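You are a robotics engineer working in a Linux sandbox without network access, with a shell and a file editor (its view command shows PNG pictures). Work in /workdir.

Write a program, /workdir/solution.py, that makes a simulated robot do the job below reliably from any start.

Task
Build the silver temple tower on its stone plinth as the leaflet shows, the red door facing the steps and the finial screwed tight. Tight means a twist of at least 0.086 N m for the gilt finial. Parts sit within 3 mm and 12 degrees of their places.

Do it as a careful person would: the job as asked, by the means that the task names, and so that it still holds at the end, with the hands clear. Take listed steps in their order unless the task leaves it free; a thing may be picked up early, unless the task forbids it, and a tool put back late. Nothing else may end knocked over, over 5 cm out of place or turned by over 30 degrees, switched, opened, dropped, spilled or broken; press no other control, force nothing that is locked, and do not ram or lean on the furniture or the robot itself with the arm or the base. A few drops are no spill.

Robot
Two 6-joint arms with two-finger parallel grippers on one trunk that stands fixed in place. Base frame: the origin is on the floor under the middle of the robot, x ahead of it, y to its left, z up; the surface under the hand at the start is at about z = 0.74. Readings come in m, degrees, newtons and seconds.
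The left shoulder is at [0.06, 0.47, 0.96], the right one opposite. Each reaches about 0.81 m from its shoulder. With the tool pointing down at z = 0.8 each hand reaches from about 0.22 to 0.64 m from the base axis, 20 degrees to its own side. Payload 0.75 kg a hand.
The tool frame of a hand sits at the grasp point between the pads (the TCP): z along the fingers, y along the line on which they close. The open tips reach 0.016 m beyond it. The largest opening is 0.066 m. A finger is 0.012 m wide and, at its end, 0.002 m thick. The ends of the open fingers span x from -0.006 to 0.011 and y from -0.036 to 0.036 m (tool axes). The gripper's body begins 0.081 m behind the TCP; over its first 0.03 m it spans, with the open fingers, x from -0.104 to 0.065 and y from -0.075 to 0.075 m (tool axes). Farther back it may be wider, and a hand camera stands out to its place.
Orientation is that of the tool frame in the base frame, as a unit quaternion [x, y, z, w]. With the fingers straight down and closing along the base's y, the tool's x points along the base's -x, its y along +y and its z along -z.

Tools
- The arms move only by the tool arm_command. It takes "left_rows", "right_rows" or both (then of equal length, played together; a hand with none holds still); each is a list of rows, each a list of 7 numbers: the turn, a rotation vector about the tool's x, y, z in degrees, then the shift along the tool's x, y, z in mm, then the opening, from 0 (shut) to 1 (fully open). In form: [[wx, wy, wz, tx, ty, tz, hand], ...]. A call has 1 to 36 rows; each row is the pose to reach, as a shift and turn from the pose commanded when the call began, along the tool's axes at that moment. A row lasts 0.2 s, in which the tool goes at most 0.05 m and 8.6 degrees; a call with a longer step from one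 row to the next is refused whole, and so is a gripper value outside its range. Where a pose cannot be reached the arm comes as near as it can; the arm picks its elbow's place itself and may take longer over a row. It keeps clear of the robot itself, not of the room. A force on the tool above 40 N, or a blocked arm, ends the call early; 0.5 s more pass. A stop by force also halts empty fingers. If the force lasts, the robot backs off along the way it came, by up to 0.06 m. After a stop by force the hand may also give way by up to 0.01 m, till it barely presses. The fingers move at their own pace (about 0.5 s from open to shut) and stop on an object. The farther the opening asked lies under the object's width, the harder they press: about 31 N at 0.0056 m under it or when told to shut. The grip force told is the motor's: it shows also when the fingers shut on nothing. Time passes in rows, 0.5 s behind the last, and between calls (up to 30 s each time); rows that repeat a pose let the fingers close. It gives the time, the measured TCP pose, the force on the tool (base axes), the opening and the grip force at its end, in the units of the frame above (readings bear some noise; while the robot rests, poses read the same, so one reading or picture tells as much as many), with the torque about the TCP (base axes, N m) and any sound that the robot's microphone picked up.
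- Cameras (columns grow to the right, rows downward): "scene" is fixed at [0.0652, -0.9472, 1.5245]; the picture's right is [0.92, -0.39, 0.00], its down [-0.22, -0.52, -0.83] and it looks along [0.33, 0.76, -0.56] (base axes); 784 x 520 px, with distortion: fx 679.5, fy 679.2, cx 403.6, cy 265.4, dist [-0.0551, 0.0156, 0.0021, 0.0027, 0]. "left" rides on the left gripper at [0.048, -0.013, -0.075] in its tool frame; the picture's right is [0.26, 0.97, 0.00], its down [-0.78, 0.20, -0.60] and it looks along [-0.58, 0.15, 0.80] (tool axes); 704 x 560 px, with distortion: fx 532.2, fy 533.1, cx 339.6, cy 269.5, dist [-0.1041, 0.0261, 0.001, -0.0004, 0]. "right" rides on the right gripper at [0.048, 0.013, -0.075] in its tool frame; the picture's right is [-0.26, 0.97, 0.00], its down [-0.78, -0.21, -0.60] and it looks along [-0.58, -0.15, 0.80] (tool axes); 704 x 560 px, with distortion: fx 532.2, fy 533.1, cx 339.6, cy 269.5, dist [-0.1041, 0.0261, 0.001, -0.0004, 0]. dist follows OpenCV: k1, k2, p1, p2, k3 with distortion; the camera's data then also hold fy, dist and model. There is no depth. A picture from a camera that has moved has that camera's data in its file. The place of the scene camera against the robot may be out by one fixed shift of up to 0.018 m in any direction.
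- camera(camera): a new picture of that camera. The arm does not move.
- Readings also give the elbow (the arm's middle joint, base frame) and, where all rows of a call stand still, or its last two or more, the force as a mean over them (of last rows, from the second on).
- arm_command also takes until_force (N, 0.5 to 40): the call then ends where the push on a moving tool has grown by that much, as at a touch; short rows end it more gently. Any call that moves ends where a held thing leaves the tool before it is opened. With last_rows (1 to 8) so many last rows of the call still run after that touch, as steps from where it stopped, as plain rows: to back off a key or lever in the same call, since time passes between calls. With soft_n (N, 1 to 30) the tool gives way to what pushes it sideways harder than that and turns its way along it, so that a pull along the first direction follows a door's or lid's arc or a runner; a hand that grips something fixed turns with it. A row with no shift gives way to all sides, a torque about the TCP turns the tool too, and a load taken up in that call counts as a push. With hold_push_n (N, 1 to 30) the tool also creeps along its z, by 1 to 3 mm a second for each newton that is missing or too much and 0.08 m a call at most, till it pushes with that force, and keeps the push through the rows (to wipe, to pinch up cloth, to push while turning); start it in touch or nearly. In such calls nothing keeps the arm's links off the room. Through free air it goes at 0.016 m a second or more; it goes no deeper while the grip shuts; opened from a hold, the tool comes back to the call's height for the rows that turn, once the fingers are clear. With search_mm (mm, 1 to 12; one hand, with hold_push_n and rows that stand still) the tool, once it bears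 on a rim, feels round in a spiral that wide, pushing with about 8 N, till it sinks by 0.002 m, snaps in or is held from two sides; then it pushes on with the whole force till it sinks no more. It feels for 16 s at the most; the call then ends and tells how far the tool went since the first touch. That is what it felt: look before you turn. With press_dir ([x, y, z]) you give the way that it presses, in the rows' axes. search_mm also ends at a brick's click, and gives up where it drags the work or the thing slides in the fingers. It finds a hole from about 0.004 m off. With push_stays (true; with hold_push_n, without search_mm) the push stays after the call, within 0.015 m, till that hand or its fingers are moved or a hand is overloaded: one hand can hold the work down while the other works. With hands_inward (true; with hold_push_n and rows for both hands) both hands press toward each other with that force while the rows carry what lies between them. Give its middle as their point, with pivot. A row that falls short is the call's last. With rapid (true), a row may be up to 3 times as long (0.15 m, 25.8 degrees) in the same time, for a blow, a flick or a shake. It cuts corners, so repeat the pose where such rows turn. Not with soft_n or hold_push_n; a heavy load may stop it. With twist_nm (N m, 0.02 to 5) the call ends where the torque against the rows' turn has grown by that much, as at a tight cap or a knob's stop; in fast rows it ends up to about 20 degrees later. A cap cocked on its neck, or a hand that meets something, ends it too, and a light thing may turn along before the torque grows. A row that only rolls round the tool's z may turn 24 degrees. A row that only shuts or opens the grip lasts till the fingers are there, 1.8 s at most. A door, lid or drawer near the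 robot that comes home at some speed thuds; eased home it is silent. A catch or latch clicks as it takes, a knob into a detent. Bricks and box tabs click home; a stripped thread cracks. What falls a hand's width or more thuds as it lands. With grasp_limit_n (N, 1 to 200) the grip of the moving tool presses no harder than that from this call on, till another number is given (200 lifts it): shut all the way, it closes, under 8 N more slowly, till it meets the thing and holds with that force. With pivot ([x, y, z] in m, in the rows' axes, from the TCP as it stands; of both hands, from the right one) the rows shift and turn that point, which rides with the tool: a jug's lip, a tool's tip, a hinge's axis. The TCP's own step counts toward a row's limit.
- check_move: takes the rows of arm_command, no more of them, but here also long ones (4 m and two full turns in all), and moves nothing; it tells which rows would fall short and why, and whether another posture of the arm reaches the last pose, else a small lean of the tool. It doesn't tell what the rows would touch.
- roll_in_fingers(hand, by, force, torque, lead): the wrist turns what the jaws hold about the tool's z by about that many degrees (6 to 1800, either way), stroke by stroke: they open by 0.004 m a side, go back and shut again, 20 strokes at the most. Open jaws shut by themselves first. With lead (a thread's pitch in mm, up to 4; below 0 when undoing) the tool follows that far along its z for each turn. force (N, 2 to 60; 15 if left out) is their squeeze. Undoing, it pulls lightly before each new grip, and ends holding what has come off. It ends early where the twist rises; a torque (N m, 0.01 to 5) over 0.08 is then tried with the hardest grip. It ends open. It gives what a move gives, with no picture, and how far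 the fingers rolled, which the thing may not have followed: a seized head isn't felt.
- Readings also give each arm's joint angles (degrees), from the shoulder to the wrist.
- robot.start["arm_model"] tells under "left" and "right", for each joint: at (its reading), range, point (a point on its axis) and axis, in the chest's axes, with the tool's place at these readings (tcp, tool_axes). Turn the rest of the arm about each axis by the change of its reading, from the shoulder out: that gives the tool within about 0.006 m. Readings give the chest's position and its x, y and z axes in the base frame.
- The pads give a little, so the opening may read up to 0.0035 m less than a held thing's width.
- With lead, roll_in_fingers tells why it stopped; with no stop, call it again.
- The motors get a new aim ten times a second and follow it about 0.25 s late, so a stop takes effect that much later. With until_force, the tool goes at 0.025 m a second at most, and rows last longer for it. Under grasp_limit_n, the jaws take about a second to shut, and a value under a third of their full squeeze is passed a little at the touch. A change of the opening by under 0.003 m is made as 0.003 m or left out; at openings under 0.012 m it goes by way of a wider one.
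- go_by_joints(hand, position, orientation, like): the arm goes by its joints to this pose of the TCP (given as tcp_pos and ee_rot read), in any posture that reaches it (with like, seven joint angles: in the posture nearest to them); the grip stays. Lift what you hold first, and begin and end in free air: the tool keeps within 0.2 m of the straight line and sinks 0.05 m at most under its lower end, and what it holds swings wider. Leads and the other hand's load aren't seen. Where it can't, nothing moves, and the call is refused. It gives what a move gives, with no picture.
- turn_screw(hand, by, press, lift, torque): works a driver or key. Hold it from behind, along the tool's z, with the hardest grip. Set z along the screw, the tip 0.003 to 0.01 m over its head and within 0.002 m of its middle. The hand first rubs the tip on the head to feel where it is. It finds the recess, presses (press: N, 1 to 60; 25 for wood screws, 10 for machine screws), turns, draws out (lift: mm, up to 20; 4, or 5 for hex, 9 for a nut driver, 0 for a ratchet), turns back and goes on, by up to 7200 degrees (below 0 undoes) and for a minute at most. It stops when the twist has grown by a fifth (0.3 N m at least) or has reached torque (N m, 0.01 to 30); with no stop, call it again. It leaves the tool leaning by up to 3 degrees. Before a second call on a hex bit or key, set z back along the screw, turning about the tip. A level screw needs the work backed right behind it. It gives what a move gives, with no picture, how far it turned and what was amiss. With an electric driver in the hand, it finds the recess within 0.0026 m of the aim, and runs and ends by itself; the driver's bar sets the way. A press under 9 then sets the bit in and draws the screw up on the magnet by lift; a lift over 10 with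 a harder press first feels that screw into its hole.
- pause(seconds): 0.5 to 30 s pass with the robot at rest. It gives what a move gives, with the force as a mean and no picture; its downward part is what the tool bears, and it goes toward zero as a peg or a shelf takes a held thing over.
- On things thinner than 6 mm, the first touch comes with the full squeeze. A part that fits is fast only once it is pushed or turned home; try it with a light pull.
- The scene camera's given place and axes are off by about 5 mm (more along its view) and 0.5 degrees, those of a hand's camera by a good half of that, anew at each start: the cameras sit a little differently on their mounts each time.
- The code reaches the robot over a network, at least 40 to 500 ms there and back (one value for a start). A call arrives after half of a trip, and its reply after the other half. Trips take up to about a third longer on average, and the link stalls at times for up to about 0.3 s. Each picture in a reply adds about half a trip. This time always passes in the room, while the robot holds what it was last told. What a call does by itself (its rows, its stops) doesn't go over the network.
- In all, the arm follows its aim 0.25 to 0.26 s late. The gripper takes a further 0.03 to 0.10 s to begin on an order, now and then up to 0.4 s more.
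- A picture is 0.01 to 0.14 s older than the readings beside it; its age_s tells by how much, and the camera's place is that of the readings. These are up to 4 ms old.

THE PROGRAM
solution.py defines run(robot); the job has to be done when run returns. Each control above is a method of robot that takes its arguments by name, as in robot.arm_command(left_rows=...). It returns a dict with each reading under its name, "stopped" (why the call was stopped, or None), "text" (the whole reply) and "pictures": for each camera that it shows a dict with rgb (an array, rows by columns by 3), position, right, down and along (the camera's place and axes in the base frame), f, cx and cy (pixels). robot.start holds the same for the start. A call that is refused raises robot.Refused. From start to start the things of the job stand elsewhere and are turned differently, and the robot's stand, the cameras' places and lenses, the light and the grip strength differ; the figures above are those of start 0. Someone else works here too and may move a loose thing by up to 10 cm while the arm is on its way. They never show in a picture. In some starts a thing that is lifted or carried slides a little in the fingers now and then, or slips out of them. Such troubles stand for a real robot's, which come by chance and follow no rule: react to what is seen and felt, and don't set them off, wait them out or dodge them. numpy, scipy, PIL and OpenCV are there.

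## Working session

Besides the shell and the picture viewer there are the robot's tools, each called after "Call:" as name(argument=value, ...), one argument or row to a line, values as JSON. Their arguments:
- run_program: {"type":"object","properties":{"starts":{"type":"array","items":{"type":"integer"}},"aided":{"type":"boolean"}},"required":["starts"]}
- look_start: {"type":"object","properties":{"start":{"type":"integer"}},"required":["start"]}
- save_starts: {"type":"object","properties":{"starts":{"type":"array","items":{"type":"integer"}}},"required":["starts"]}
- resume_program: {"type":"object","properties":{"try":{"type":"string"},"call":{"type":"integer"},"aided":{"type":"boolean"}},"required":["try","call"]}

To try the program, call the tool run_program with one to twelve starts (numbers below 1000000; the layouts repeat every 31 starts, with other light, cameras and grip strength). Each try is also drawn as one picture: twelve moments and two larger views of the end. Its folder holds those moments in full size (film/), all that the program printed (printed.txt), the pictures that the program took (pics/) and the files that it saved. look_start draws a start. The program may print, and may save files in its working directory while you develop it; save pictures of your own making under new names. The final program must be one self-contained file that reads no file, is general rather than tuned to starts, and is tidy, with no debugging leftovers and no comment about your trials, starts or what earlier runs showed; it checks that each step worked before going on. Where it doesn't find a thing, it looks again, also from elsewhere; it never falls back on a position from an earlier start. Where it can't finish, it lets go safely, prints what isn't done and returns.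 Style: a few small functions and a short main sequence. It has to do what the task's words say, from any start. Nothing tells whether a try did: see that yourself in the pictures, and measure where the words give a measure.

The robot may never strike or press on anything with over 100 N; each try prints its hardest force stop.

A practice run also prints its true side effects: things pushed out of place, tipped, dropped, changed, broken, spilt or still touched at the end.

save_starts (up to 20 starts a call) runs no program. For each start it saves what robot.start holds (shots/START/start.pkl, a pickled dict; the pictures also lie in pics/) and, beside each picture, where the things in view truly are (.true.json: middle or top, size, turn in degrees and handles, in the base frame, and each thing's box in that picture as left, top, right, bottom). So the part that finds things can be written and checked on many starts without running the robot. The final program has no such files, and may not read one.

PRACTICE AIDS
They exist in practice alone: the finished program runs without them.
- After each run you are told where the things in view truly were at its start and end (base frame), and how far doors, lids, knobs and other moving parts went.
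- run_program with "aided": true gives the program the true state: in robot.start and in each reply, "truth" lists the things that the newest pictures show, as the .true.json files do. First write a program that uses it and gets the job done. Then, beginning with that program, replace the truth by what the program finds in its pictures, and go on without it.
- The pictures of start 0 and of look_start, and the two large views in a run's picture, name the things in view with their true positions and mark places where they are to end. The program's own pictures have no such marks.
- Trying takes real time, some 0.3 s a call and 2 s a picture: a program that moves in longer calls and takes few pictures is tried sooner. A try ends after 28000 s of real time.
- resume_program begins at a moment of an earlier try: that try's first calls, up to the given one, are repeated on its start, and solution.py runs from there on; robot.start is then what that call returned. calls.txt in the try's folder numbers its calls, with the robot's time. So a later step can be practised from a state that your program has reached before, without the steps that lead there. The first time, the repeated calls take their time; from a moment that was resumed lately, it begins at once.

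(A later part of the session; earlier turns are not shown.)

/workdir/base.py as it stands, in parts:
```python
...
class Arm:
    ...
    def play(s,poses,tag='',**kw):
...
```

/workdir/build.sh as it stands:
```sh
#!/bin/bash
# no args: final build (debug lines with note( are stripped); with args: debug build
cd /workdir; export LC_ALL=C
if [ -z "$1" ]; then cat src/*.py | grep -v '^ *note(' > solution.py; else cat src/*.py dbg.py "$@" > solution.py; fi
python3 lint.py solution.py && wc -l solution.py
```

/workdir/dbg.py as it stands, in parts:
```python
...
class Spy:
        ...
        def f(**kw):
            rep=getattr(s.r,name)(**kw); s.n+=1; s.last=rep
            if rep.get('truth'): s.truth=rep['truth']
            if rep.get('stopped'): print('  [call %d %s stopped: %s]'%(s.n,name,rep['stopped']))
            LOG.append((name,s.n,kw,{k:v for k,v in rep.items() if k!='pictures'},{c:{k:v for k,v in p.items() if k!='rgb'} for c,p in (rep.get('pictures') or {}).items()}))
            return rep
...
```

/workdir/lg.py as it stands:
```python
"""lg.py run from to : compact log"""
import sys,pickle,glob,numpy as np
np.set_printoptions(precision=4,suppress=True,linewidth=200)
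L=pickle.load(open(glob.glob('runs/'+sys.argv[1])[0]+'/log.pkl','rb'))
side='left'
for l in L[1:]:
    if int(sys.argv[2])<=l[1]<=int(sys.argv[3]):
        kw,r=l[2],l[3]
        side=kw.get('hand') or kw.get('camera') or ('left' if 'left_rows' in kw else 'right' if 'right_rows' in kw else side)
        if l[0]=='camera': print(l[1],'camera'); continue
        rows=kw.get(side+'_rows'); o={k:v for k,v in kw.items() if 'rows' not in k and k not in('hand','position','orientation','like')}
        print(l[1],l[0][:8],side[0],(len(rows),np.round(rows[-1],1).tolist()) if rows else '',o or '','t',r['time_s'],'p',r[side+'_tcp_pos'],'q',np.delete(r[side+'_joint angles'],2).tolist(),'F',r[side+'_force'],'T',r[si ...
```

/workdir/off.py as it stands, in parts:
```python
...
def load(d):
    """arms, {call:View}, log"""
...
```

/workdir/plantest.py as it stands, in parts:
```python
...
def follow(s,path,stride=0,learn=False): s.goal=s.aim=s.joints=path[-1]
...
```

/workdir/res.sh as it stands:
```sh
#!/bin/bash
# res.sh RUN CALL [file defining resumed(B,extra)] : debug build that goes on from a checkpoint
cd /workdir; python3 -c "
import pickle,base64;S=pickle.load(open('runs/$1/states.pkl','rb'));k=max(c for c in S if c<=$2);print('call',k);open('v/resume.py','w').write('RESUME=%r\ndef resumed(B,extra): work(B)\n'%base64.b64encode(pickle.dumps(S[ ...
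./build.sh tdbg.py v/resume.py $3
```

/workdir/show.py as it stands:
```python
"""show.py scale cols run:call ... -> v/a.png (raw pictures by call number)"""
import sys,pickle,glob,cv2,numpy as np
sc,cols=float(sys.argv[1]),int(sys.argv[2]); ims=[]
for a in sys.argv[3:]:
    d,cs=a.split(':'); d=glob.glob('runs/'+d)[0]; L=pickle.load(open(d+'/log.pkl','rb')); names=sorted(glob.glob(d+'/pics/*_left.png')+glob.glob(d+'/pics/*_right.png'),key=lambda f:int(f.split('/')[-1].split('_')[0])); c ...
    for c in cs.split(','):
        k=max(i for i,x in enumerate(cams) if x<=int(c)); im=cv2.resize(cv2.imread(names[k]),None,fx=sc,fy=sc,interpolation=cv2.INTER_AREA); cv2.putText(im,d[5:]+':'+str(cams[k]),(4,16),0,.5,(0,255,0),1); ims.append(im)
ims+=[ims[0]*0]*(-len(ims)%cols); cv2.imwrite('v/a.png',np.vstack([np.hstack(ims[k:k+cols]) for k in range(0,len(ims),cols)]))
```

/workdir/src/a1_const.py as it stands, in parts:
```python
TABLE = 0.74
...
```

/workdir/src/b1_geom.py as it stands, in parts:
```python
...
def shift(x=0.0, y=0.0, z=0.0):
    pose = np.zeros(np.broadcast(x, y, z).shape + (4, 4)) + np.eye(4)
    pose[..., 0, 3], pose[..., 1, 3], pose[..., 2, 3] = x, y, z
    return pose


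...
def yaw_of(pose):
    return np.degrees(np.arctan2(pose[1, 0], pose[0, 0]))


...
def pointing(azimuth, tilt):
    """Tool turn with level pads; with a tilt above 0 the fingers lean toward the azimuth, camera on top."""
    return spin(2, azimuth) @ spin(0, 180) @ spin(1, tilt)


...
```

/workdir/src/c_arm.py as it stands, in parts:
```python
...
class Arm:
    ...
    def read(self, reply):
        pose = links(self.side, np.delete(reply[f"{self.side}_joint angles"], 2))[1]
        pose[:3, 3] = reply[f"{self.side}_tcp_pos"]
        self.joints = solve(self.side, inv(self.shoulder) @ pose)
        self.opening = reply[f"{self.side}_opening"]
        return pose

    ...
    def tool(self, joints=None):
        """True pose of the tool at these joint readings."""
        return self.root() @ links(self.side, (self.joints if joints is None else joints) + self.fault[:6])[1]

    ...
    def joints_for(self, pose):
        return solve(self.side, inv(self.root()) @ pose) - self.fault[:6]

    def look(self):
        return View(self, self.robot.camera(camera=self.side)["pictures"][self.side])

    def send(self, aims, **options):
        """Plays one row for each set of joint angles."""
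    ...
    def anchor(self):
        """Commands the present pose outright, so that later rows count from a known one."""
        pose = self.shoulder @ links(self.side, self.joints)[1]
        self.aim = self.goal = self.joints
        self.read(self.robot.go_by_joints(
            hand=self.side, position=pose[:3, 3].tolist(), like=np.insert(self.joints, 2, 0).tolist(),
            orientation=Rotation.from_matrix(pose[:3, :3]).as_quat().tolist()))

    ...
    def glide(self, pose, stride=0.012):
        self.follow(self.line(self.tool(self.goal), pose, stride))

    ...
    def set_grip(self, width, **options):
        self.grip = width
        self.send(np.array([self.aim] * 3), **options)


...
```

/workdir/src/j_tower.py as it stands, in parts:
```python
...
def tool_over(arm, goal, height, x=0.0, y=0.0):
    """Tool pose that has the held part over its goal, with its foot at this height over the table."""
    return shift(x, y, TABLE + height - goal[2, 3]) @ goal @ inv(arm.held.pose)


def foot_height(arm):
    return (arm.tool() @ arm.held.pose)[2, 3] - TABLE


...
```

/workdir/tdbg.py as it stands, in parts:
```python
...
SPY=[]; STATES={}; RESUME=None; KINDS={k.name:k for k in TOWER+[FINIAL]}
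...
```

```bash
cd /workdir && cat > o10.py <<'EOF'
import pickle,glob,numpy as np
for d in sorted(glob.glob('runs/01[2-9]_*')):
    try: L=pickle.load(open(d+'/log.pkl','rb'))
    except: continue
    for s in('left','right'):
        A=np.array([[l[3][s+'_joint angles'][3],np.linalg.norm(l[3][s+'_force']),abs(l[3][s+'_wrist_torque'][2])] for l in L[1:] if l[0]=='arm_command' and s+'_rows' in l[2]])
        if len(A)<15: continue
        out=[]
        for a,b in((15,30),(30,37),(37,45),(45,55),(55,70),(70,90),(90,160)):
            m=(A[:,0]>=a)&(A[:,0]<b); out.append('%3.0f(%3d)'%(A[m,1].max() if m.any() else 0,m.sum()))
        print(d[5:].ljust(12),s[0],*out)
EOF
python3 o10.py; python3 - <<'EOF'
import pickle
L=pickle.load(open('/workdir/runs/018_start28/log.pkl','rb'))
for l in L[1:]:
    if l[1] in(699,795): print(l[3]['text'][:700]); print(list(l[3].keys()))
EOF
cat runs/018_start0/calls.txt | tail -15 | cut -c1-200; ls runs/018_start0
```

```text
012_start0   r   0(  0)   0(  0)   0(  0)  25( 15)  28( 21)  25( 12)  16(  6)
016_start0   l   0(  0)   0(  0)   0(  0)  29(  5)  23(  5)  21( 15)  19( 36)
016_start0   r   0(  0)   0(  0)   0(  0)  28( 18)  25( 68)  21( 39)  18( 20)
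016_start28  r   0(  0)   0(  0)  33(  1)   0(  0)  26( 18)  22( 22)  18(  3)
017_start0   l   0(  0)   0(  0)   0(  0)  25(  8)  26(  4)  21( 13)  20( 52)
017_start0   r   0(  0)   0(  0)   0(  0)  30( 15)  27( 77)  21( 56)  18( 18)
017_start28  l   0(  0)   0(  0)  35( 13)   0(  0)  32(  4)  23(  5)  18(  8)
017_start28  r  34(  1)   0(  0)   0(  0)  30(  1)  29( 58)  25( 34)  18(  8)
018_start0   l  31(  1)   0(  0)  35( 13)  32( 26)  25( 16)  24( 64)  19( 81)
018_start0   r   0(  0)   0(  0)  29(  3)  29( 54)  30(209)  23(104)  18( 68)
018_start28  l  32(  2)  35(  8)  37( 46)  36( 14)  31( 22)  26( 88)  21( 52)
018_start28  r   0(  0)   0(  0)  34(  3)  33( 14)  30(226)  28(119)  20( 73)
018_start5   l  34(  2)   0(  0)   0(  0)  29( 10)  28( 13)  25( 71)  21( 45)
018_start5   r  36(  9)   0(  0)  32(  4)  33( 34)  27( 11)  25( 17)  21( 13)
time_s: 1220.8
left_tcp_pos: [0.396, 0.0596, 0.9857]
left_ee_rot: [0.044, 0.998, 0.008, -0.049]
left_force: [-12.8, 14.2, -7.5]
left_mean force: [22.84, -27.0, 8.13]
left_wrist_torque: [-0.23, -0.29, 0.03]
left_opening: 0.0168
left_grasp_force: 28.5
left_joint angles: [49.4, 43.5, 0.0, 37.3, 3.6, 103.7, 45.0]
left_elbow: [0.2231, 0.28, 1.1369]
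right_tcp_pos: [0.3032, -0.4531, 1.149]
right_ee_rot: [-0.039, 0.972, 0.012, 0.232]
right_force: [3.6, 0.9, 7.6]
right_mean force: [2.69, 0.4, 0.51]
right_wrist_torque: [-0.05, 0.5, 0.02]
right_opening: 0.066
right_grasp_force: 0.1
right_joint angles: [3.2, -36.9, 0.0, 109.2, 1.0, 80.9, -1.3]
right_elbow: [-0.0721, -0.4769, 1.2359]
left joints allow a 
['stopped', 'text', 'time_s', 'left_tcp_pos', 'left_ee_rot', 'left_force', 'left_mean force', 'left_wrist_torque', 'left_opening', 'left_grasp_force', 'left_joint angles', 'left_elbow', 'right_tcp_pos', 'right_ee_rot', 'right_force', 'right_mean force', 'right_wrist_torque', 'right_opening', 'right_grasp_force', 'right_joint angles', 'right_elbow', "left joints allow a turn about the tool's z of", 'chest position', 'chest axes', 'stops so far', 'stopped in row 4 (left hand)']
time_s: 1418.9
left_tcp_pos: [0.3951, 0.0611, 0.9721]
left_ee_rot: [0.923, -0.385, -0.013, -0.006]
left_force: [-3.2, 3.8, 0.2]
left_mean force: [-2.92, 3.41, 0.14]
left_wrist_torque: [-0.1, -0.07, 0.01]
left_opening: 0.0045
left_grasp_force: 14.0
left_joint angles: [50.6, 38.8, 0.0, 48.2, 0.1, 94.5, -174.8]
left_elbow: [0.2091, 0.2891, 1.1561]
right_tcp_pos: [0.303, -0.4495, 1.1427]
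right_ee_rot: [-0.041, 0.973, 0.012, 0.227]
right_force: [2.0, 0.2, 2.1]
right_mean force: [1.54, 0.32, 2.86]
right_wrist_torque: [-0.05, 0.17, 0.02]
right_opening: 0.066
right_grasp_force: 0.0
right_joint angles: [4.4, -36.8, 0.0, 110.2, 0.6, 80.4, -0.6]
right_elbow: [-0.0709, -0.4802, 1.2359]
chest position: [
['stopped', 'text', 'time_s', 'left_tcp_pos', 'left_ee_rot', 'left_force', 'left_mean force', 'left_wrist_torque', 'left_opening', 'left_grasp_force', 'left_joint angles', 'left_elbow', 'right_tcp_pos', 'right_ee_rot', 'right_force', 'right_mean force', 'right_wrist_torque', 'right_opening', 'right_grasp_force', 'right_joint angles', 'right_elbow', 'chest position', 'chest axes', 'heard', 'stops so far', 'fingers rolled', 'strokes']
762 1463.8 s arm_command
763 1465.3 s arm_command
764 1467.2 s arm_command
765 1496.3 s roll_in_fingers
766 1496.5 s camera
767 1519.3 s roll_in_fingers
768 1519.5 s camera
769 1543.4 s roll_in_fingers
770 1543.6 s camera
771 1578.7 s roll_in_fingers
772 1579.0 s camera
773 1614.0 s roll_in_fingers
774 1614.2 s camera
775 1648.0 s roll_in_fingers
776 1648.2 s camera
calls.txt
film
film.png
log.pkl
pics
printed.txt
solution.py
states.pkl
```

```bash
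cd /workdir && cat > x1.py <<'EOF'
def fin(B,arm,tag):
    v=arm.look(); T={t['name']:t for t in B.robot.truth} if isinstance(B.robot.truth,list) else B.robot.truth
    f=[t for k,t in T.items() if 'finial' in k]; p=[t for k,t in T.items() if 'plinth' in k or 'crown' in k]
    print('   ',tag,[{k:x[k] for k in x if k not in('name','box','size')} for x in f+p[:1]])
def st(arm,r,tag): print(SPY[0].n,tag,'z %.4f'%(arm.tool()[2,3]-TABLE),arm.tool()[:2,3],'lag',(arm.aim-arm.joints).round(2),'T',r[arm.side+'_wrist_torque'],'op',arm.opening,r[arm.side+'_grasp_force'],r.get('heard') or '')
def roll(arm,q6,step=20,**kw):
    n=int(abs(q6-arm.aim[5])/step)+1; aims=np.repeat([arm.aim],n+2,0); aims[:,5]=np.r_[np.linspace(arm.aim[5],q6,n+1)[1:],q6,q6]
    return arm.send(aims,**kw)
def resumed(B,goal):
    arm=B.arms[0]; fin(B,arm,'start')
    for h in (0.222,0.219,0.216,0.213,0.210,0.208):
        arm.glide(tool_over(arm,goal,h),0.002); st(arm,B.robot.last,'down %.3f foot %.4f'%(h,foot_height(arm)))
    fin(B,arm,'pressed')
    for q in (-60,-110,-170):
        st(arm,roll(arm,q),'roll %d'%q)
    fin(B,arm,'rolled')
    arm.follow([arm.joints]);  st(arm,B.robot.last,'relax')
    for k in range(8):
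        arm.set_grip(0.028); st(arm,roll(arm,170),'back')
        if k<2: fin(B,arm,'open')
        arm.set_grip(0,grasp_limit_n=12); st(arm,B.robot.last,'shut')
        for q in (0,-170):
            try: st(arm,roll(arm,q),'roll %d'%q)
            except Mishap as e: print(e); arm.anchor()
        fin(B,arm,'stroke %d'%k)
EOF
./res.sh 018_start0 763 x1.py
```

```text
call 763
1325 solution.py
```

Call:
resume_program(
  try="018_start0",
  call=763,
  aided=true,
)

```text
start 0: the program ran to its end; ended at 1601 s after 65 calls; force stops 0; side effects: tw finial is still touched; picture: runs/019_start0/film.png
truly, at the start (base frame, m): stone plinth middle [0.417, 0.02, 0.851], turned 99.0 degrees; silver terrace middle [0.539, 0.017, 0.747], turned -13.0 degrees; silver shrine room middle [0.292, -0.177, 0.755], turned -87.0 degrees; widest silver roof middle [0.3, 0.16, 0.748], turned -104.0 degrees; gilt spacer middle [0.257, -0.011, 0.745], turned -95.0 degrees; wide silver roof middle [0.533, -0.24, 0.748], turned -129.0 degrees; gilt spacer middle [0.534, 0.178, 0.745], turned 150.0 degrees; medium silver roof middle [0.307, 0.303, 0.748], turned -74.0 degrees; gilt spacer middle [0.29, -0.106, 0.745], turned 72.0 degrees; narrow silver roof middle [0.604, -0.133, 0.748], turned 16.0 degrees; gilt spacer middle [0.479, -0.168, 0.745], turned 140.0 degrees; narrowest silver roof middle [0.355, -0.276, 0.748], turned 144.0 degrees; silver crown block middle [0.311, -0.044, 0.745], turned 19.0 degrees; gilt finial middle [0.467, -0.088, 0.749], turned 21.0 degrees; red polish stick middle [0.259, -0.42, 0.767], turned -100.0 degrees
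truly, at the end (base frame, m): stone plinth middle [0.381, 0.043, 0.853], turned 89.0 degrees; silver terrace middle [0.372, 0.04, 0.777], turned -2.0 degrees; silver shrine room middle [0.372, 0.041, 0.799], turned 89.0 degrees; widest silver roof middle [0.372, 0.041, 0.822], turned 0.0 degrees; wide silver roof middle [0.372, 0.042, 0.85], turned -91.0 degrees; medium silver roof middle [0.372, 0.043, 0.878], turned 89.0 degrees; narrow silver roof middle [0.371, 0.044, 0.906], turned 89.0 degrees; gilt spacer middle [0.371, 0.045, 0.92], turned -1.0 degrees; narrowest silver roof middle [0.371, 0.045, 0.934], turned -2.0 degrees; silver crown block middle [0.371, 0.045, 0.948], turned -93.0 degrees; gilt finial middle [0.371, 0.046, 0.971], turned -72.0 degrees; red polish stick middle [0.259, -0.42, 0.767], turned -100.0 degrees; blue polish stick middle [0.259, -0.484, 0.767], turned -93.0 degrees; white finishing mop middle [0.325, -0.475, 0.748], turned -90.0 degrees; yellow calico mop middle [0.325, -0.405, 0.748], turned -90.0 degrees; leaflet middle [0.775, 0.006, 0.873], turned -92.0 degrees
roll -170 z 0.2379 [0.3794 0.0431] lag [-0.11 -1.23 -0.55 -0.02  0.14 -0.41] T [0.23, 0.26, 0.02] op 0.0166 9.7 
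    stroke 4 [{'centre': [0.381, 0.041, 0.969], 'yaw': -63.0, 'tilt': 0, 'foot_top_z': [0.951, 0.987]}, {'centre': [0.39, 0.043, 0.851], 'yaw': 99.0, 'tilt': 0, 'foot_top_z': [0.74, 0.962]}]
47 back z 0.2396 [0.3811 0.0435] lag [-0.01 -1.37  0.02  0.18 -0.2   0.09] T [0.21, 0.28, -0.07] op 0.0275 0.0 
48 shut z 0.2370 [0.3798 0.0426] lag [-0.07 -1.3  -0.6  -0.12  0.36  0.13] T [-0.51, -0.13, 0.05] op 0.017 10.8 
49 roll 0 z 0.2369 [0.3793 0.0436] lag [-0.09 -1.39 -0.45 -0.02 -0.1  -0.19] T [0.28, 0.39, 0.01] op 0.017 10.6 
50 roll -170 z 0.2401 [0.3798 0.0427] lag [-0.13 -1.33  0.05  0.08 -0.27 -0.64] T [0.19, 0.06, 0.09] op 0.0109 12.4 
    stroke 5 [{'centre': [0.381, 0.041, 0.969], 'yaw': -12.0, 'tilt': 0, 'foot_top_z': [0.951, 0.987]}, {'centre': [0.39, 0.043, 0.851], 'yaw': 99.0, 'tilt': 0, 'foot_top_z': [0.74, 0.962]}]
53 back z 0.2386 [0.3803 0.0431] lag [ 0.   -1.19 -0.48 -0.12  0.23  0.3 ] T [-0.25, -0.04, -0.04] op 0.0278 0.0 
54 shut z 0.2406 [0.3796 0.0426] lag [-0.16 -1.11 -0.25  0.08  0.01 -0.06] T [-0.43, -0.31, 0.07] op 0.0106 12.9 
  [call 55 arm_command stopped: stopped in row 10 (left hand): the held thing left the tool; the commanded pose is now the measured one]
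stopped in row 10 (left hand): the held thing left the tool; the commanded pose is now the measured one
57 roll -170 z 0.2397 [0.3804 0.0438] lag [ 0.37 -0.1  -0.37  0.2   0.78 -0.54] T [-0.13, -0.03, 0.06] op 0.0 24.6 
    stroke 6 [{'centre': [0.369, 0.045, 0.972], 'yaw': -34.0, 'tilt': 3, 'foot_top_z': [0.954, 0.991]}, {'centre': [0.384, 0.044, 0.855], 'yaw': 98.0, 'tilt': 3, 'foot_top_z': [0.74, 0.971]}]
60 back z 0.2345 [0.3761 0.0438] lag [ 0.12 -0.49 -0.67 -0.1   0.26  0.41] T [-0.14, -0.01, -0.04] op 0.0282 0.0 
61 shut z 0.2345 [0.378  0.0447] lag [ 0.26 -0.74 -0.24  0.1  -0.02  0.04] T [-0.39, -0.37, -0.02] op 0.0173 11.1 
62 roll 0 z 0.2342 [0.3725 0.0396] lag [-0.36 -0.88 -0.01 -0.4   0.   -0.38] T [0.09, 0.21, 0.09] op 0.017 10.6 
  [call 63 arm_command stopped: stopped in row 9 (left hand): the held thing left the tool; the commanded pose is now the measured one]
stopped in row 9 (left hand): the held thing left the tool; the commanded pose is now the measured one
    stroke 7 [{'centre': [0.371, 0.046, 0.971], 'yaw': -72.0, 'tilt': 2, 'foot_top_z': [0.952, 0.989]}, {'centre': [0.381, 0.043, 0.853], 'yaw': 89.0, 'tilt': 2, 'foot_top_z': [0.74, 0.966]}]
```

```bash
cd /workdir; cat runs/019_start0/printed.txt | cut -c1-250 | sed "s/'centre'://g; s/'foot_top_z'/z/g" | head -64; python3 show.py 0.6 4 019_start0:1,8,12,16,20,46,52,58 2>&1 | tail -1
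```

```text
    start [{ [0.381, 0.042, 0.987], 'yaw': -46.0, 'tilt': 2, z: [0.969, 1.006]}, { [0.39, 0.043, 0.851], 'yaw': 99.0, 'tilt': 0, z: [0.74, 0.962]}]
2 down 0.222 foot 0.2222 z 0.2422 [0.3805 0.0433] lag [-0.07 -2.68  0.15  0.18 -0.43  0.2 ] T [0.4, 0.25, -0.06] op 0.0166 31.2 
3 down 0.219 foot 0.2188 z 0.2388 [0.3803 0.0433] lag [-0.08 -2.74  0.17  0.18 -0.5   0.18] T [0.4, 0.25, 0.01] op 0.0166 31.1 
4 down 0.216 foot 0.2175 z 0.2375 [0.38   0.0433] lag [-0.07 -2.5   0.05  0.08 -0.43  0.2 ] T [0.37, 0.25, -0.03] op 0.0166 31.2 
5 down 0.213 foot 0.2134 z 0.2334 [0.3796 0.0428] lag [-0.14 -2.68  0.33  0.08 -0.63  0.12] T [0.39, 0.33, -0.04] op 0.0166 31.4 
6 down 0.210 foot 0.2134 z 0.2334 [0.3796 0.0428] lag [-0.15 -2.62  0.62  0.08 -0.88  0.12] T [0.46, 0.42, -0.03] op 0.0166 30.2 
7 down 0.208 foot 0.2134 z 0.2334 [0.3796 0.0429] lag [-0.14 -2.25  0.41  0.08 -0.7   0.13] T [0.48, 0.42, -0.05] op 0.0166 30.5 
    pressed [{ [0.381, 0.041, 0.973], 'yaw': -46.0, 'tilt': 0, z: [0.955, 0.991]}, { [0.39, 0.043, 0.851], 'yaw': 99.0, 'tilt': 0, z: [0.74, 0.962]}]
9 roll -60 z 0.2332 [0.3796 0.0429] lag [-0.14 -2.13  0.15  0.08 -0.47 -0.24] T [0.23, -0.04, 0.05] op 0.017 31.0 
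10 roll -110 z 0.2332 [0.3797 0.0428] lag [-0.14 -1.93 -0.2   0.08 -0.11 -0.34] T [0.01, -0.04, 0.06] op 0.017 31.0 
11 roll -170 z 0.2330 [0.3797 0.0428] lag [-0.11 -1.81 -0.46 -0.02  0.12 -0.31] T [-0.3, -0.25, 0.06] op 0.017 31.2 
    rolled [{ [0.381, 0.041, 0.973], 'yaw': 169.0, 'tilt': 0, z: [0.955, 0.991]}, { [0.39, 0.043, 0.851], 'yaw': 99.0, 'tilt': 0, z: [0.74, 0.962]}]
13 relax z 0.2331 [0.3796 0.0428] lag [-0.11 -1.79 -0.47 -0.02  0.12 -0.31] T [-0.17, -0.04, 0.07] op 0.017 30.5 
15 back z 0.2330 [0.3802 0.0428] lag [-0.1  -1.68 -0.68  0.08  0.42  0.3 ] T [0.38, 0.22, -0.06] op 0.0278 0.0 
    open [{ [0.381, 0.041, 0.973], 'yaw': 169.0, 'tilt': 0, z: [0.955, 0.991]}, { [0.39, 0.043, 0.851], 'yaw': 99.0, 'tilt': 0, z: [0.74, 0.962]}]
17 shut z 0.2330 [0.3798 0.0425] lag [-0.12 -1.79 -0.48 -0.02  0.23 -0.12] T [0.1, 0.05, 0.0] op 0.0166 11.0 
18 roll 0 z 0.2329 [0.3794 0.0432] lag [-0.1  -1.76 -0.57 -0.02  0.08 -0.41] T [0.26, 0.37, 0.0] op 0.0166 10.9 
19 roll -170 z 0.2330 [0.3797 0.0431] lag [-0.09 -1.73 -0.59 -0.02  0.18 -0.19] T [0.2, 0.17, 0.02] op 0.0166 11.3 
    stroke 0 [{ [0.381, 0.042, 0.972], 'yaw': -171.0, 'tilt': 0, z: [0.954, 0.99]}, { [0.39, 0.043, 0.851], 'yaw': 99.0, 'tilt': 0, z: [0.74, 0.962]}]
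22 back z 0.2364 [0.3799 0.0429] lag [-0.04 -1.59 -0.2  -0.12 -0.06  0.26] T [0.44, 0.24, -0.03] op 0.0275 0.2 
    open [{ [0.381, 0.041, 0.972], 'yaw': -172.0, 'tilt': 0, z: [0.954, 0.99]}, { [0.39, 0.043, 0.851], 'yaw': 99.0, 'tilt': 0, z: [0.74, 0.962]}]
24 shut z 0.2365 [0.3796 0.043 ] lag [-0.06 -1.26 -0.77 -0.12  0.38  0.24] T [-0.56, -0.18, 0.02] op 0.0173 12.2 
25 roll 0 z 0.2369 [0.3793 0.0432] lag [-0.11 -1.5  -0.27 -0.02 -0.18 -0.32] T [-0.37, -0.28, 0.09] op 0.0173 11.6 
26 roll -170 z 0.2364 [0.3798 0.0427] lag [-0.1  -1.48 -0.38 -0.02  0.12 -0.21] T [0.45, 0.28, 0.05] op 0.0166 9.7 
    stroke 1 [{ [0.381, 0.041, 0.972], 'yaw': -136.0, 'tilt': 0, z: [0.954, 0.99]}, { [0.39, 0.043, 0.851], 'yaw': 99.0, 'tilt': 0, z: [0.74, 0.962]}]
29 back z 0.2373 [0.3803 0.043 ] lag [-0.   -1.3  -0.54 -0.12  0.3   0.3 ] T [-0.09, 0.05, -0.06] op 0.0278 0.1 
30 shut z 0.2377 [0.3795 0.0431] lag [-0.07 -1.24 -0.57 -0.12  0.17  0.04] T [0.21, -0.01, 0.03] op 0.0173 11.4 
31 roll 0 z 0.2378 [0.3794 0.0434] lag [-0.09 -1.37 -0.31 -0.02 -0.16 -0.39] T [-0.1, -0.13, 0.07] op 0.0173 10.3 
32 roll -170 z 0.2375 [0.3795 0.0432] lag [-0.1  -1.21 -0.66 -0.02  0.23 -0.19] T [-0.35, -0.31, 0.04] op 0.017 10.7 
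    stroke 2 [{ [0.381, 0.041, 0.971], 'yaw': -112.0, 'tilt': 0, z: [0.953, 0.989]}, { [0.39, 0.043, 0.851], 'yaw': 99.0, 'tilt': 0, z: [0.74, 0.962]}]
35 back z 0.2359 [0.3802 0.043 ] lag [-0.05 -1.36 -0.71 -0.02  0.42  0.15] T [-0.41, -0.23, -0.04] op 0.0282 0.1 
36 shut z 0.2366 [0.3794 0.043 ] lag [-0.08 -1.33 -0.62 -0.12  0.21  0.22] T [-0.52, -0.21, 0.02] op 0.017 11.0 
37 roll 0 z 0.2369 [0.3793 0.0432] lag [-0.11 -1.38 -0.47 -0.02  0.01 -0.42] T [0.06, 0.02, 0.0] op 0.0166 10.4 
38 roll -170 z 0.2369 [0.3796 0.0429] lag [-0.11 -1.41 -0.43 -0.02  0.09 -0.41] T [0.23, 0.01, 0.07] op 0.0166 9.8 
    stroke 3 [{ [0.381, 0.041, 0.97], 'yaw': -97.0, 'tilt': 0, z: [0.952, 0.988]}, { [0.39, 0.043, 0.851], 'yaw': 99.0, 'tilt': 0, z: [0.74, 0.962]}]
41 back z 0.2396 [0.3804 0.0436] lag [ 0.01 -1.34 -0.03 -0.02 -0.28  0.3 ] T [-0.33, -0.32, -0.01] op 0.0275 0.0 
42 shut z 0.2382 [0.3801 0.0425] lag [-0.05 -1.32 -0.33 -0.12  0.21  0.15] T [-0.08, 0.08, -0.01] op 0.017 10.9 
43 roll 0 z 0.2379 [0.3795 0.0432] lag [-0.1  -1.34 -0.36 -0.02 -0.05 -0.1 ] T [0.4, 0.28, 0.02] op 0.0166 10.2 
44 roll -170 z 0.2379 [0.3794 0.0431] lag [-0.11 -1.23 -0.55 -0.02  0.14 -0.41] T [0.23, 0.26, 0.02] op 0.0166 9.7 
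    stroke 4 [{ [0.381, 0.041, 0.969], 'yaw': -63.0, 'tilt': 0, z: [0.951, 0.987]}, { [0.39, 0.043, 0.851], 'yaw': 99.0, 'tilt': 0, z: [0.74, 0.962]}]
47 back z 0.2396 [0.3811 0.0435] lag [-0.01 -1.37  0.02  0.18 -0.2   0.09] T [0.21, 0.28, -0.07] op 0.0275 0.0 
48 shut z 0.2370 [0.3798 0.0426] lag [-0.07 -1.3  -0.6  -0.12  0.36  0.13] T [-0.51, -0.13, 0.05] op 0.017 10.8 
49 roll 0 z 0.2369 [0.3793 0.0436] lag [-0.09 -1.39 -0.45 -0.02 -0.1  -0.19] T [0.28, 0.39, 0.01] op 0.017 10.6 
50 roll -170 z 0.2401 [0.3798 0.0427] lag [-0.13 -1.33  0.05  0.08 -0.27 -0.64] T [0.19, 0.06, 0.09] op 0.0109 12.4 
    stroke 5 [{ [0.381, 0.041, 0.969], 'yaw': -12.0, 'tilt': 0, z: [0.951, 0.987]}, { [0.39, 0.043, 0.851], 'yaw': 99.0, 'tilt': 0, z: [0.74, 0.962]}]
53 back z 0.2386 [0.3803 0.0431] lag [ 0.   -1.19 -0.48 -0.12  0.23  0.3 ] T [-0.25, -0.04, -0.04] op 0.0278 0.0 
54 shut z 0.2406 [0.3796 0.0426] lag [-0.16 -1.11 -0.25  0.08  0.01 -0.06] T [-0.43, -0.31, 0.07] op 0.0106 12.9 
  [call 55 arm_command stopped: stopped in row 10 (left hand): the held thing left the tool; the commanded pose is now the measured one]
stopped in row 10 (left hand): the held thing left the tool; the commanded pose is now the measured one
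57 roll -170 z 0.2397 [0.3804 0.0438] lag [ 0.37 -0.1  -0.37  0.2   0.78 -0.54] T [-0.13, -0.03, 0.06] op 0.0 24.6 
    stroke 6 [{ [0.369, 0.045, 0.972], 'yaw': -34.0, 'tilt': 3, z: [0.954, 0.991]}, { [0.384, 0.044, 0.855], 'yaw': 98.0, 'tilt': 3, z: [0.74, 0.971]}]
60 back z 0.2345 [0.3761 0.0438] lag [ 0.12 -0.49 -0.67 -0.1   0.26  0.41] T [-0.14, -0.01, -0.04] op 0.0282 0.0 
61 shut z 0.2345 [0.378  0.0447] lag [ 0.26 -0.74 -0.24  0.1  -0.02  0.04] T [-0.39, -0.37, -0.02] op 0.0173 11.1 
62 roll 0 z 0.2342 [0.3725 0.0396] lag [-0.36 -0.88 -0.01 -0.4   0.   -0.38] T [0.09, 0.21, 0.09] op 0.017 10.6 
  [call 63 arm_command stopped: stopped in row 9 (left hand): the held thing left the tool; the commanded pose is now the measured one]
stopped in row 9 (left hand): the held thing left the tool; the commanded pose is now the measured one
    stroke 7 [{ [0.371, 0.046, 0.971], 'yaw': -72.0, 'tilt': 2, z: [0.952, 0.989]}, { [0.381, 0.043, 0.853], 'yaw': 89.0, 'tilt': 2, z: [0.74, 0.966]}]
```

```bash
cd /workdir
cat > x2.py <<'EOF'
def fin(B,arm,tag):
    v=arm.look(); T={t['name']:t for t in B.robot.truth} if isinstance(B.robot.truth,list) else B.robot.truth
    f=[t for k,t in T.items() if 'finial' in k]; p=[t for k,t in T.items() if 'plinth' in k or 'crown' in k]
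    print('   ',tag,[[x[k] for k in ('centre','yaw','tilt')] for x in f+p[:1]])
def st(arm,r,tag): print(SPY[0].n,tag,'z %.4f'%(arm.tool()[2,3]-TABLE),arm.tool()[:2,3],'q6 %.1f lag'%arm.joints[5],(arm.aim-arm.joints).round(2),'T',r[arm.side+'_wrist_torque'][2],'op',arm.opening,r[arm.side+'_grasp_force'],r.get('heard') or '')
def roll(arm,q6,step=20,**kw):
    n=int(abs(q6-arm.aim[5])/step)+1; aims=np.repeat([arm.aim],n+2,0); aims[:,5]=np.r_[np.linspace(arm.aim[5],q6,n+1)[1:],q6,q6]
    return arm.send(aims,**kw)
def resumed(B,goal):
    arm=B.arms[0]; print('play',arm.play)
    for h in (0.216,0.210):
        arm.glide(tool_over(arm,goal,h),0.003); st(arm,B.robot.last,'down %.3f foot %.4f'%(h,foot_height(arm)))
    want=arm.joints_for(shift(z=TABLE+0.231-goal[2,3])@goal@inv(arm.held.pose[:,:]*1@shift(*(-arm.held.pose[:3,:3].T@arm.held.pose[:3,3]))))
    T=arm.tool(); T[:3,:3]=pointing(yaw_of(T),0)[:3,:3]; T[:3,3]=[goal[0,3],goal[1,3],TABLE+.231]; want=arm.joints_for(T); print('want',want,arm.joints)
    lead=arm.play.mean(0)
    st(arm,roll(arm,-170),'first')
    for k in range(5):
        arm.set_grip(0.028)
        a=arm.aim.copy(); a[:5]=(want+lead)[:5]; arm.send(np.array([a])); st(arm,roll(arm,170),'back')
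        lead[:5]+=0.5*(want-arm.joints)[:5]
        arm.set_grip(0,grasp_limit_n=10 if k<4 else 200); st(arm,B.robot.last,'shut')
        st(arm,roll(arm,-170 if k<4 else -60),'turn')
        if k in(0,3,4): fin(B,arm,'stroke %d'%k)
    for k in range(12):
        try: st(arm,roll(arm,arm.aim[5]-8,2),'tighten')
        except Mishap as e: print(e); arm.anchor()
        if abs(arm.aim[5]-arm.joints[5])>.6: fin(B,arm,'')
    fin(B,arm,'end')
    arm.set_grip(0.028); arm.glide(shift(z=.05)@arm.tool(arm.goal*[1,1,1,1,1,0]+arm.aim*[0,0,0,0,0,1]))
EOF
./res.sh 018_start0 763 x2.py
```

```text
call 763
1329 solution.py
```

Call:
resume_program(
  try="018_start0",
  call=763,
  aided=true,
)

```text
start 0: the program ran to its end; ended at 1579 s after 48 calls; force stops 0; side effects: none; picture: runs/020_start0/film.png
truly, at the start (base frame, m): stone plinth middle [0.417, 0.02, 0.851], turned 99.0 degrees; silver terrace middle [0.539, 0.017, 0.747], turned -13.0 degrees; silver shrine room middle [0.292, -0.177, 0.755], turned -87.0 degrees; widest silver roof middle [0.3, 0.16, 0.748], turned -104.0 degrees; gilt spacer middle [0.257, -0.011, 0.745], turned -95.0 degrees; wide silver roof middle [0.533, -0.24, 0.748], turned -129.0 degrees; gilt spacer middle [0.534, 0.178, 0.745], turned 150.0 degrees; medium silver roof middle [0.307, 0.303, 0.748], turned -74.0 degrees; gilt spacer middle [0.29, -0.106, 0.745], turned 72.0 degrees; narrow silver roof middle [0.604, -0.133, 0.748], turned 16.0 degrees; gilt spacer middle [0.479, -0.168, 0.745], turned 140.0 degrees; narrowest silver roof middle [0.355, -0.276, 0.748], turned 144.0 degrees; silver crown block middle [0.311, -0.044, 0.745], turned 19.0 degrees; gilt finial middle [0.467, -0.088,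 0.749], turned 21.0 degrees; red polish stick middle [0.259, -0.42, 0.767], turned -100.0 degrees
truly, at the end (base frame, m): stone plinth middle [0.39, 0.043, 0.851], turned 98.0 degrees; silver terrace middle [0.381, 0.042, 0.775], turned 7.0 degrees; silver shrine room middle [0.381, 0.041, 0.797], turned 98.0 degrees; widest silver roof middle [0.381, 0.041, 0.82], turned 9.0 degrees; wide silver roof middle [0.382, 0.041, 0.848], turned -82.0 degrees; medium silver roof middle [0.381, 0.041, 0.876], turned 98.0 degrees; narrow silver roof middle [0.381, 0.041, 0.904], turned 98.0 degrees; gilt spacer middle [0.381, 0.041, 0.918], turned 8.0 degrees; narrowest silver roof middle [0.381, 0.041, 0.932], turned 8.0 degrees; silver crown block middle [0.381, 0.041, 0.946], turned -82.0 degrees; gilt finial middle [0.381, 0.041, 0.969], turned -27.0 degrees; red polish stick middle [0.259, -0.42, 0.767], turned -100.0 degrees; blue polish stick middle [0.259, -0.484, 0.767], turned -93.0 degrees; white finishing mop middle [0.325, -0.475, 0.748], turned -90.0 degrees; yellow calico mop middle [0.325, -0.405, 0.748], turned -90.0 degrees; duster middle [0.466, -0.511, 0.758], its own corners [[0.551, -0.454, 0.744], [0.538, -0.532, 0.766], [0.374, -0.563, 0.744], [0.419, -0.432, 0.741]], 26% lying open
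0427] q6 169.9 lag [-0.   -1.93 -0.18  0.07 -0.17  0.11] T 0.0 op 0.0278 0.1 
18 shut z 0.2314 [0.3801 0.0425] q6 169.9 lag [-0.03 -1.95 -0.1   0.07 -0.24  0.07] T 0.01 op 0.0173 8.9 
19 turn z 0.2314 [0.3811 0.0431] q6 -169.9 lag [ 0.09 -1.88 -0.22  0.07 -0.08 -0.1 ] T 0.01 op 0.0166 8.6 
22 back z 0.2328 [0.3803 0.0425] q6 169.8 lag [ 0.05 -1.73 -0.19 -0.08 -0.11  0.17] T -0.04 op 0.0278 0.1 
23 shut z 0.2329 [0.3804 0.042 ] q6 169.8 lag [ 0.02 -1.77 -0.1  -0.08 -0.07  0.24] T -0.04 op 0.0173 8.9 
24 turn z 0.2318 [0.3796 0.0435] q6 -169.9 lag [ 0.01 -1.65 -0.55  0.02 -0.14 -0.06] T 0.07 op 0.0166 8.2 
    stroke 3 [[[0.381, 0.041, 0.97], -63.0, 0], [[0.39, 0.043, 0.851], 98.0, 0]]
28 back z 0.2326 [0.3807 0.0427] q6 169.7 lag [ 0.01 -1.47 -0.53  0.17  0.26  0.31] T -0.02 op 0.0278 0.0 
29 shut z 0.2327 [0.3803 0.0425] q6 169.7 lag [-0.   -1.45 -0.56  0.07  0.26  0.3 ] T -0.01 op 0.0166 31.1 
30 turn z 0.2323 [0.3808 0.0437] q6 -59.8 lag [ 0.07 -1.54 -0.46  0.17 -0.04 -0.22] T 0.05 op 0.0166 31.0 
    stroke 4 [[[0.382, 0.041, 0.97], 68.0, 0], [[0.391, 0.042, 0.851], 98.0, 0]]
32 tighten z 0.2322 [0.381  0.0438] q6 -67.8 lag [ 0.06 -1.66 -0.26  0.27 -0.22 -0.25] T 0.03 op 0.0166 31.4 
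33 tighten z 0.2321 [0.3811 0.0439] q6 -75.8 lag [ 0.07 -1.65 -0.3   0.27 -0.19 -0.23] T 0.05 op 0.0166 31.1 
34 tighten z 0.2320 [0.3813 0.0441] q6 -83.8 lag [ 0.1  -1.64 -0.34  0.27 -0.17 -0.2 ] T 0.02 op 0.0166 31.1 
35 tighten z 0.2320 [0.3812 0.0441] q6 -91.9 lag [ 0.06 -1.62 -0.37  0.37 -0.15 -0.15] T 0.05 op 0.0166 30.8 
36 tighten z 0.2320 [0.3813 0.0439] q6 -99.6 lag [ 0.05 -1.58 -0.44  0.37 -0.02 -0.35] T 0.08 op 0.0166 31.3 
37 tighten z 0.2321 [0.3813 0.0438] q6 -107.5 lag [ 0.05 -1.72 -0.18  0.37 -0.24 -0.46] T 0.07 op 0.0166 31.1 
38 tighten z 0.2320 [0.3813 0.0436] q6 -115.7 lag [ 0.07 -1.44 -0.7   0.27  0.29 -0.32] T 0.09 op 0.0166 30.9 
39 tighten z 0.2321 [0.3811 0.0436] q6 -123.5 lag [ 0.05 -1.51 -0.55  0.27  0.12 -0.54] T 0.11 op 0.0166 30.7 
40 tighten z 0.2321 [0.381  0.0433] q6 -131.7 lag [ 0.03 -1.59 -0.41  0.27  0.05 -0.27] T 0.09 op 0.0166 30.7 
41 tighten z 0.2324 [0.3811 0.0432] q6 -139.8 lag [ 0.03 -1.64 -0.27  0.27 -0.04 -0.17] T 0.06 op 0.0166 31.6 
42 tighten z 0.2323 [0.381  0.0431] q6 -148.1 lag [ 0.06 -1.53 -0.48  0.17  0.16  0.06] T 0.06 op 0.0166 31.3 
43 tighten z 0.2323 [0.3809 0.0429] q6 -155.8 lag [ 0.04 -1.56 -0.42  0.17  0.14 -0.16] T 0.05 op 0.0166 31.0 
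    end [[[0.381, 0.041, 0.969], -27.0, 0], [[0.39, 0.043, 0.851], 98.0, 0]]
```

```bash
cd /workdir; cat runs/020_start0/printed.txt | cut -c1-200 | head -40
```

```text
play [[-0.0932 -2.6424 -0.7291 -0.0166 -0.3488 -0.0488]
 [ 0.1199 -0.2309 -0.0616  0.0458  0.2183  0.3392]]
1 down 0.216 foot 0.2160 z 0.2360 [0.3801 0.0433] q6 -25.7 lag [-0.1  -2.88  0.35  0.17 -0.7   0.17] T -0.03 op 0.0166 29.8 
2 down 0.210 foot 0.2133 z 0.2333 [0.3797 0.0428] q6 -25.7 lag [-0.13 -2.79  0.84  0.08 -1.06  0.13] T -0.03 op 0.0166 30.8 
want [ 51.9708  38.6047  48.4076   3.2017  92.9725 -25.9393] [ 52.3369  40.3232  44.9028   2.3018  96.3724 -25.656 ]
3 first z 0.2333 [0.3796 0.0434] q6 -169.9 lag [-0.07 -2.02 -0.55 -0.02  0.05 -0.07] T 0.02 op 0.017 30.9 
6 back z 0.2277 [0.3803 0.0423] q6 169.8 lag [ 0.01 -1.91 -0.17  0.02 -0.23  0.21] T -0.07 op 0.0278 0.1 
7 shut z 0.2278 [0.3802 0.0422] q6 169.8 lag [-0.01 -1.81 -0.33  0.02 -0.07  0.21] T -0.03 op 0.0166 8.7 
8 turn z 0.2278 [0.3807 0.0426] q6 -169.9 lag [ 0.02 -1.81 -0.35  0.12 -0.05 -0.07] T 0.04 op 0.0166 8.3 
    stroke 0 [[[0.381, 0.042, 0.972], -169.0, 0], [[0.39, 0.043, 0.851], 99.0, 0]]
12 back z 0.2271 [0.3805 0.0418] q6 169.9 lag [ 0.02 -1.98 -0.48 -0.08  0.24  0.14] T 0.0 op 0.0278 0.0 
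13 shut z 0.2274 [0.3805 0.0418] q6 169.9 lag [-0.01 -1.87 -0.6   0.02  0.36  0.11] T -0.01 op 0.0173 8.3 
14 turn z 0.2283 [0.3811 0.0422] q6 -169.6 lag [ 0.03 -1.9  -0.4   0.12  0.18 -0.36] T 0.04 op 0.0166 8.2 
17 back z 0.2311 [0.3803 0.0427] q6 169.9 lag [-0.   -1.93 -0.18  0.07 -0.17  0.11] T 0.0 op 0.0278 0.1 
18 shut z 0.2314 [0.3801 0.0425] q6 169.9 lag [-0.03 -1.95 -0.1   0.07 -0.24  0.07] T 0.01 op 0.0173 8.9 
19 turn z 0.2314 [0.3811 0.0431] q6 -169.9 lag [ 0.09 -1.88 -0.22  0.07 -0.08 -0.1 ] T 0.01 op 0.0166 8.6 
22 back z 0.2328 [0.3803 0.0425] q6 169.8 lag [ 0.05 -1.73 -0.19 -0.08 -0.11  0.17] T -0.04 op 0.0278 0.1 
23 shut z 0.2329 [0.3804 0.042 ] q6 169.8 lag [ 0.02 -1.77 -0.1  -0.08 -0.07  0.24] T -0.04 op 0.0173 8.9 
24 turn z 0.2318 [0.3796 0.0435] q6 -169.9 lag [ 0.01 -1.65 -0.55  0.02 -0.14 -0.06] T 0.07 op 0.0166 8.2 
    stroke 3 [[[0.381, 0.041, 0.97], -63.0, 0], [[0.39, 0.043, 0.851], 98.0, 0]]
28 back z 0.2326 [0.3807 0.0427] q6 169.7 lag [ 0.01 -1.47 -0.53  0.17  0.26  0.31] T -0.02 op 0.0278 0.0 
29 shut z 0.2327 [0.3803 0.0425] q6 169.7 lag [-0.   -1.45 -0.56  0.07  0.26  0.3 ] T -0.01 op 0.0166 31.1 
30 turn z 0.2323 [0.3808 0.0437] q6 -59.8 lag [ 0.07 -1.54 -0.46  0.17 -0.04 -0.22] T 0.05 op 0.0166 31.0 
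    stroke 4 [[[0.382, 0.041, 0.97], 68.0, 0], [[0.391, 0.042, 0.851], 98.0, 0]]
32 tighten z 0.2322 [0.381  0.0438] q6 -67.8 lag [ 0.06 -1.66 -0.26  0.27 -0.22 -0.25] T 0.03 op 0.0166 31.4 
33 tighten z 0.2321 [0.3811 0.0439] q6 -75.8 lag [ 0.07 -1.65 -0.3   0.27 -0.19 -0.23] T 0.05 op 0.0166 31.1 
34 tighten z 0.2320 [0.3813 0.0441] q6 -83.8 lag [ 0.1  -1.64 -0.34  0.27 -0.17 -0.2 ] T 0.02 op 0.0166 31.1 
35 tighten z 0.2320 [0.3812 0.0441] q6 -91.9 lag [ 0.06 -1.62 -0.37  0.37 -0.15 -0.15] T 0.05 op 0.0166 30.8 
36 tighten z 0.2320 [0.3813 0.0439] q6 -99.6 lag [ 0.05 -1.58 -0.44  0.37 -0.02 -0.35] T 0.08 op 0.0166 31.3 
37 tighten z 0.2321 [0.3813 0.0438] q6 -107.5 lag [ 0.05 -1.72 -0.18  0.37 -0.24 -0.46] T 0.07 op 0.0166 31.1 
38 tighten z 0.2320 [0.3813 0.0436] q6 -115.7 lag [ 0.07 -1.44 -0.7   0.27  0.29 -0.32] T 0.09 op 0.0166 30.9 
39 tighten z 0.2321 [0.3811 0.0436] q6 -123.5 lag [ 0.05 -1.51 -0.55  0.27  0.12 -0.54] T 0.11 op 0.0166 30.7 
40 tighten z 0.2321 [0.381  0.0433] q6 -131.7 lag [ 0.03 -1.59 -0.41  0.27  0.05 -0.27] T 0.09 op 0.0166 30.7 
41 tighten z 0.2324 [0.3811 0.0432] q6 -139.8 lag [ 0.03 -1.64 -0.27  0.27 -0.04 -0.17] T 0.06 op 0.0166 31.6 
42 tighten z 0.2323 [0.381  0.0431] q6 -148.1 lag [ 0.06 -1.53 -0.48  0.17  0.16  0.06] T 0.06 op 0.0166 31.3 
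43 tighten z 0.2323 [0.3809 0.0429] q6 -155.8 lag [ 0.04 -1.56 -0.42  0.17  0.14 -0.16] T 0.05 op 0.0166 31.0 
    end [[[0.381, 0.041, 0.969], -27.0, 0], [[0.39, 0.043, 0.851], 98.0, 0]]
```

```bash
cd /workdir && python3 - <<'EOF'
s=open('x2.py').read()
s=s.replace("for k in range(5):","for k in range(6):").replace("10 if k<4 else 200","10 if k<5 else 200").replace("-170 if k<4 else -60","-170 if k<5 else 10").replace("if k in(0,3,4)","if k in(5,)").replace("step=20","step=23")
s=s.replace("""    for k in range(12):
        try: st(arm,roll(arm,arm.aim[5]-8,2),'tighten')
        except Mishap as e: print(e); arm.anchor()
        if abs(arm.aim[5]-arm.joints[5])>.6: fin(B,arm,'')
""","""    hits=0
    for k in range(28):
        try: st(arm,roll(arm,arm.aim[5]-(10 if not hits else 4),5),'tighten')
        except Mishap as e: print(e); arm.anchor()
        if abs(arm.aim[5]-arm.joints[5])>.65 or hits: fin(B,arm,''); hits+=1
        if hits>5 or arm.aim[5]<-160: break
""")
open('x3.py','w').write(s)
EOF
./res.sh 018_start0 763 x3.py
```

```text
call 763
1331 solution.py
```

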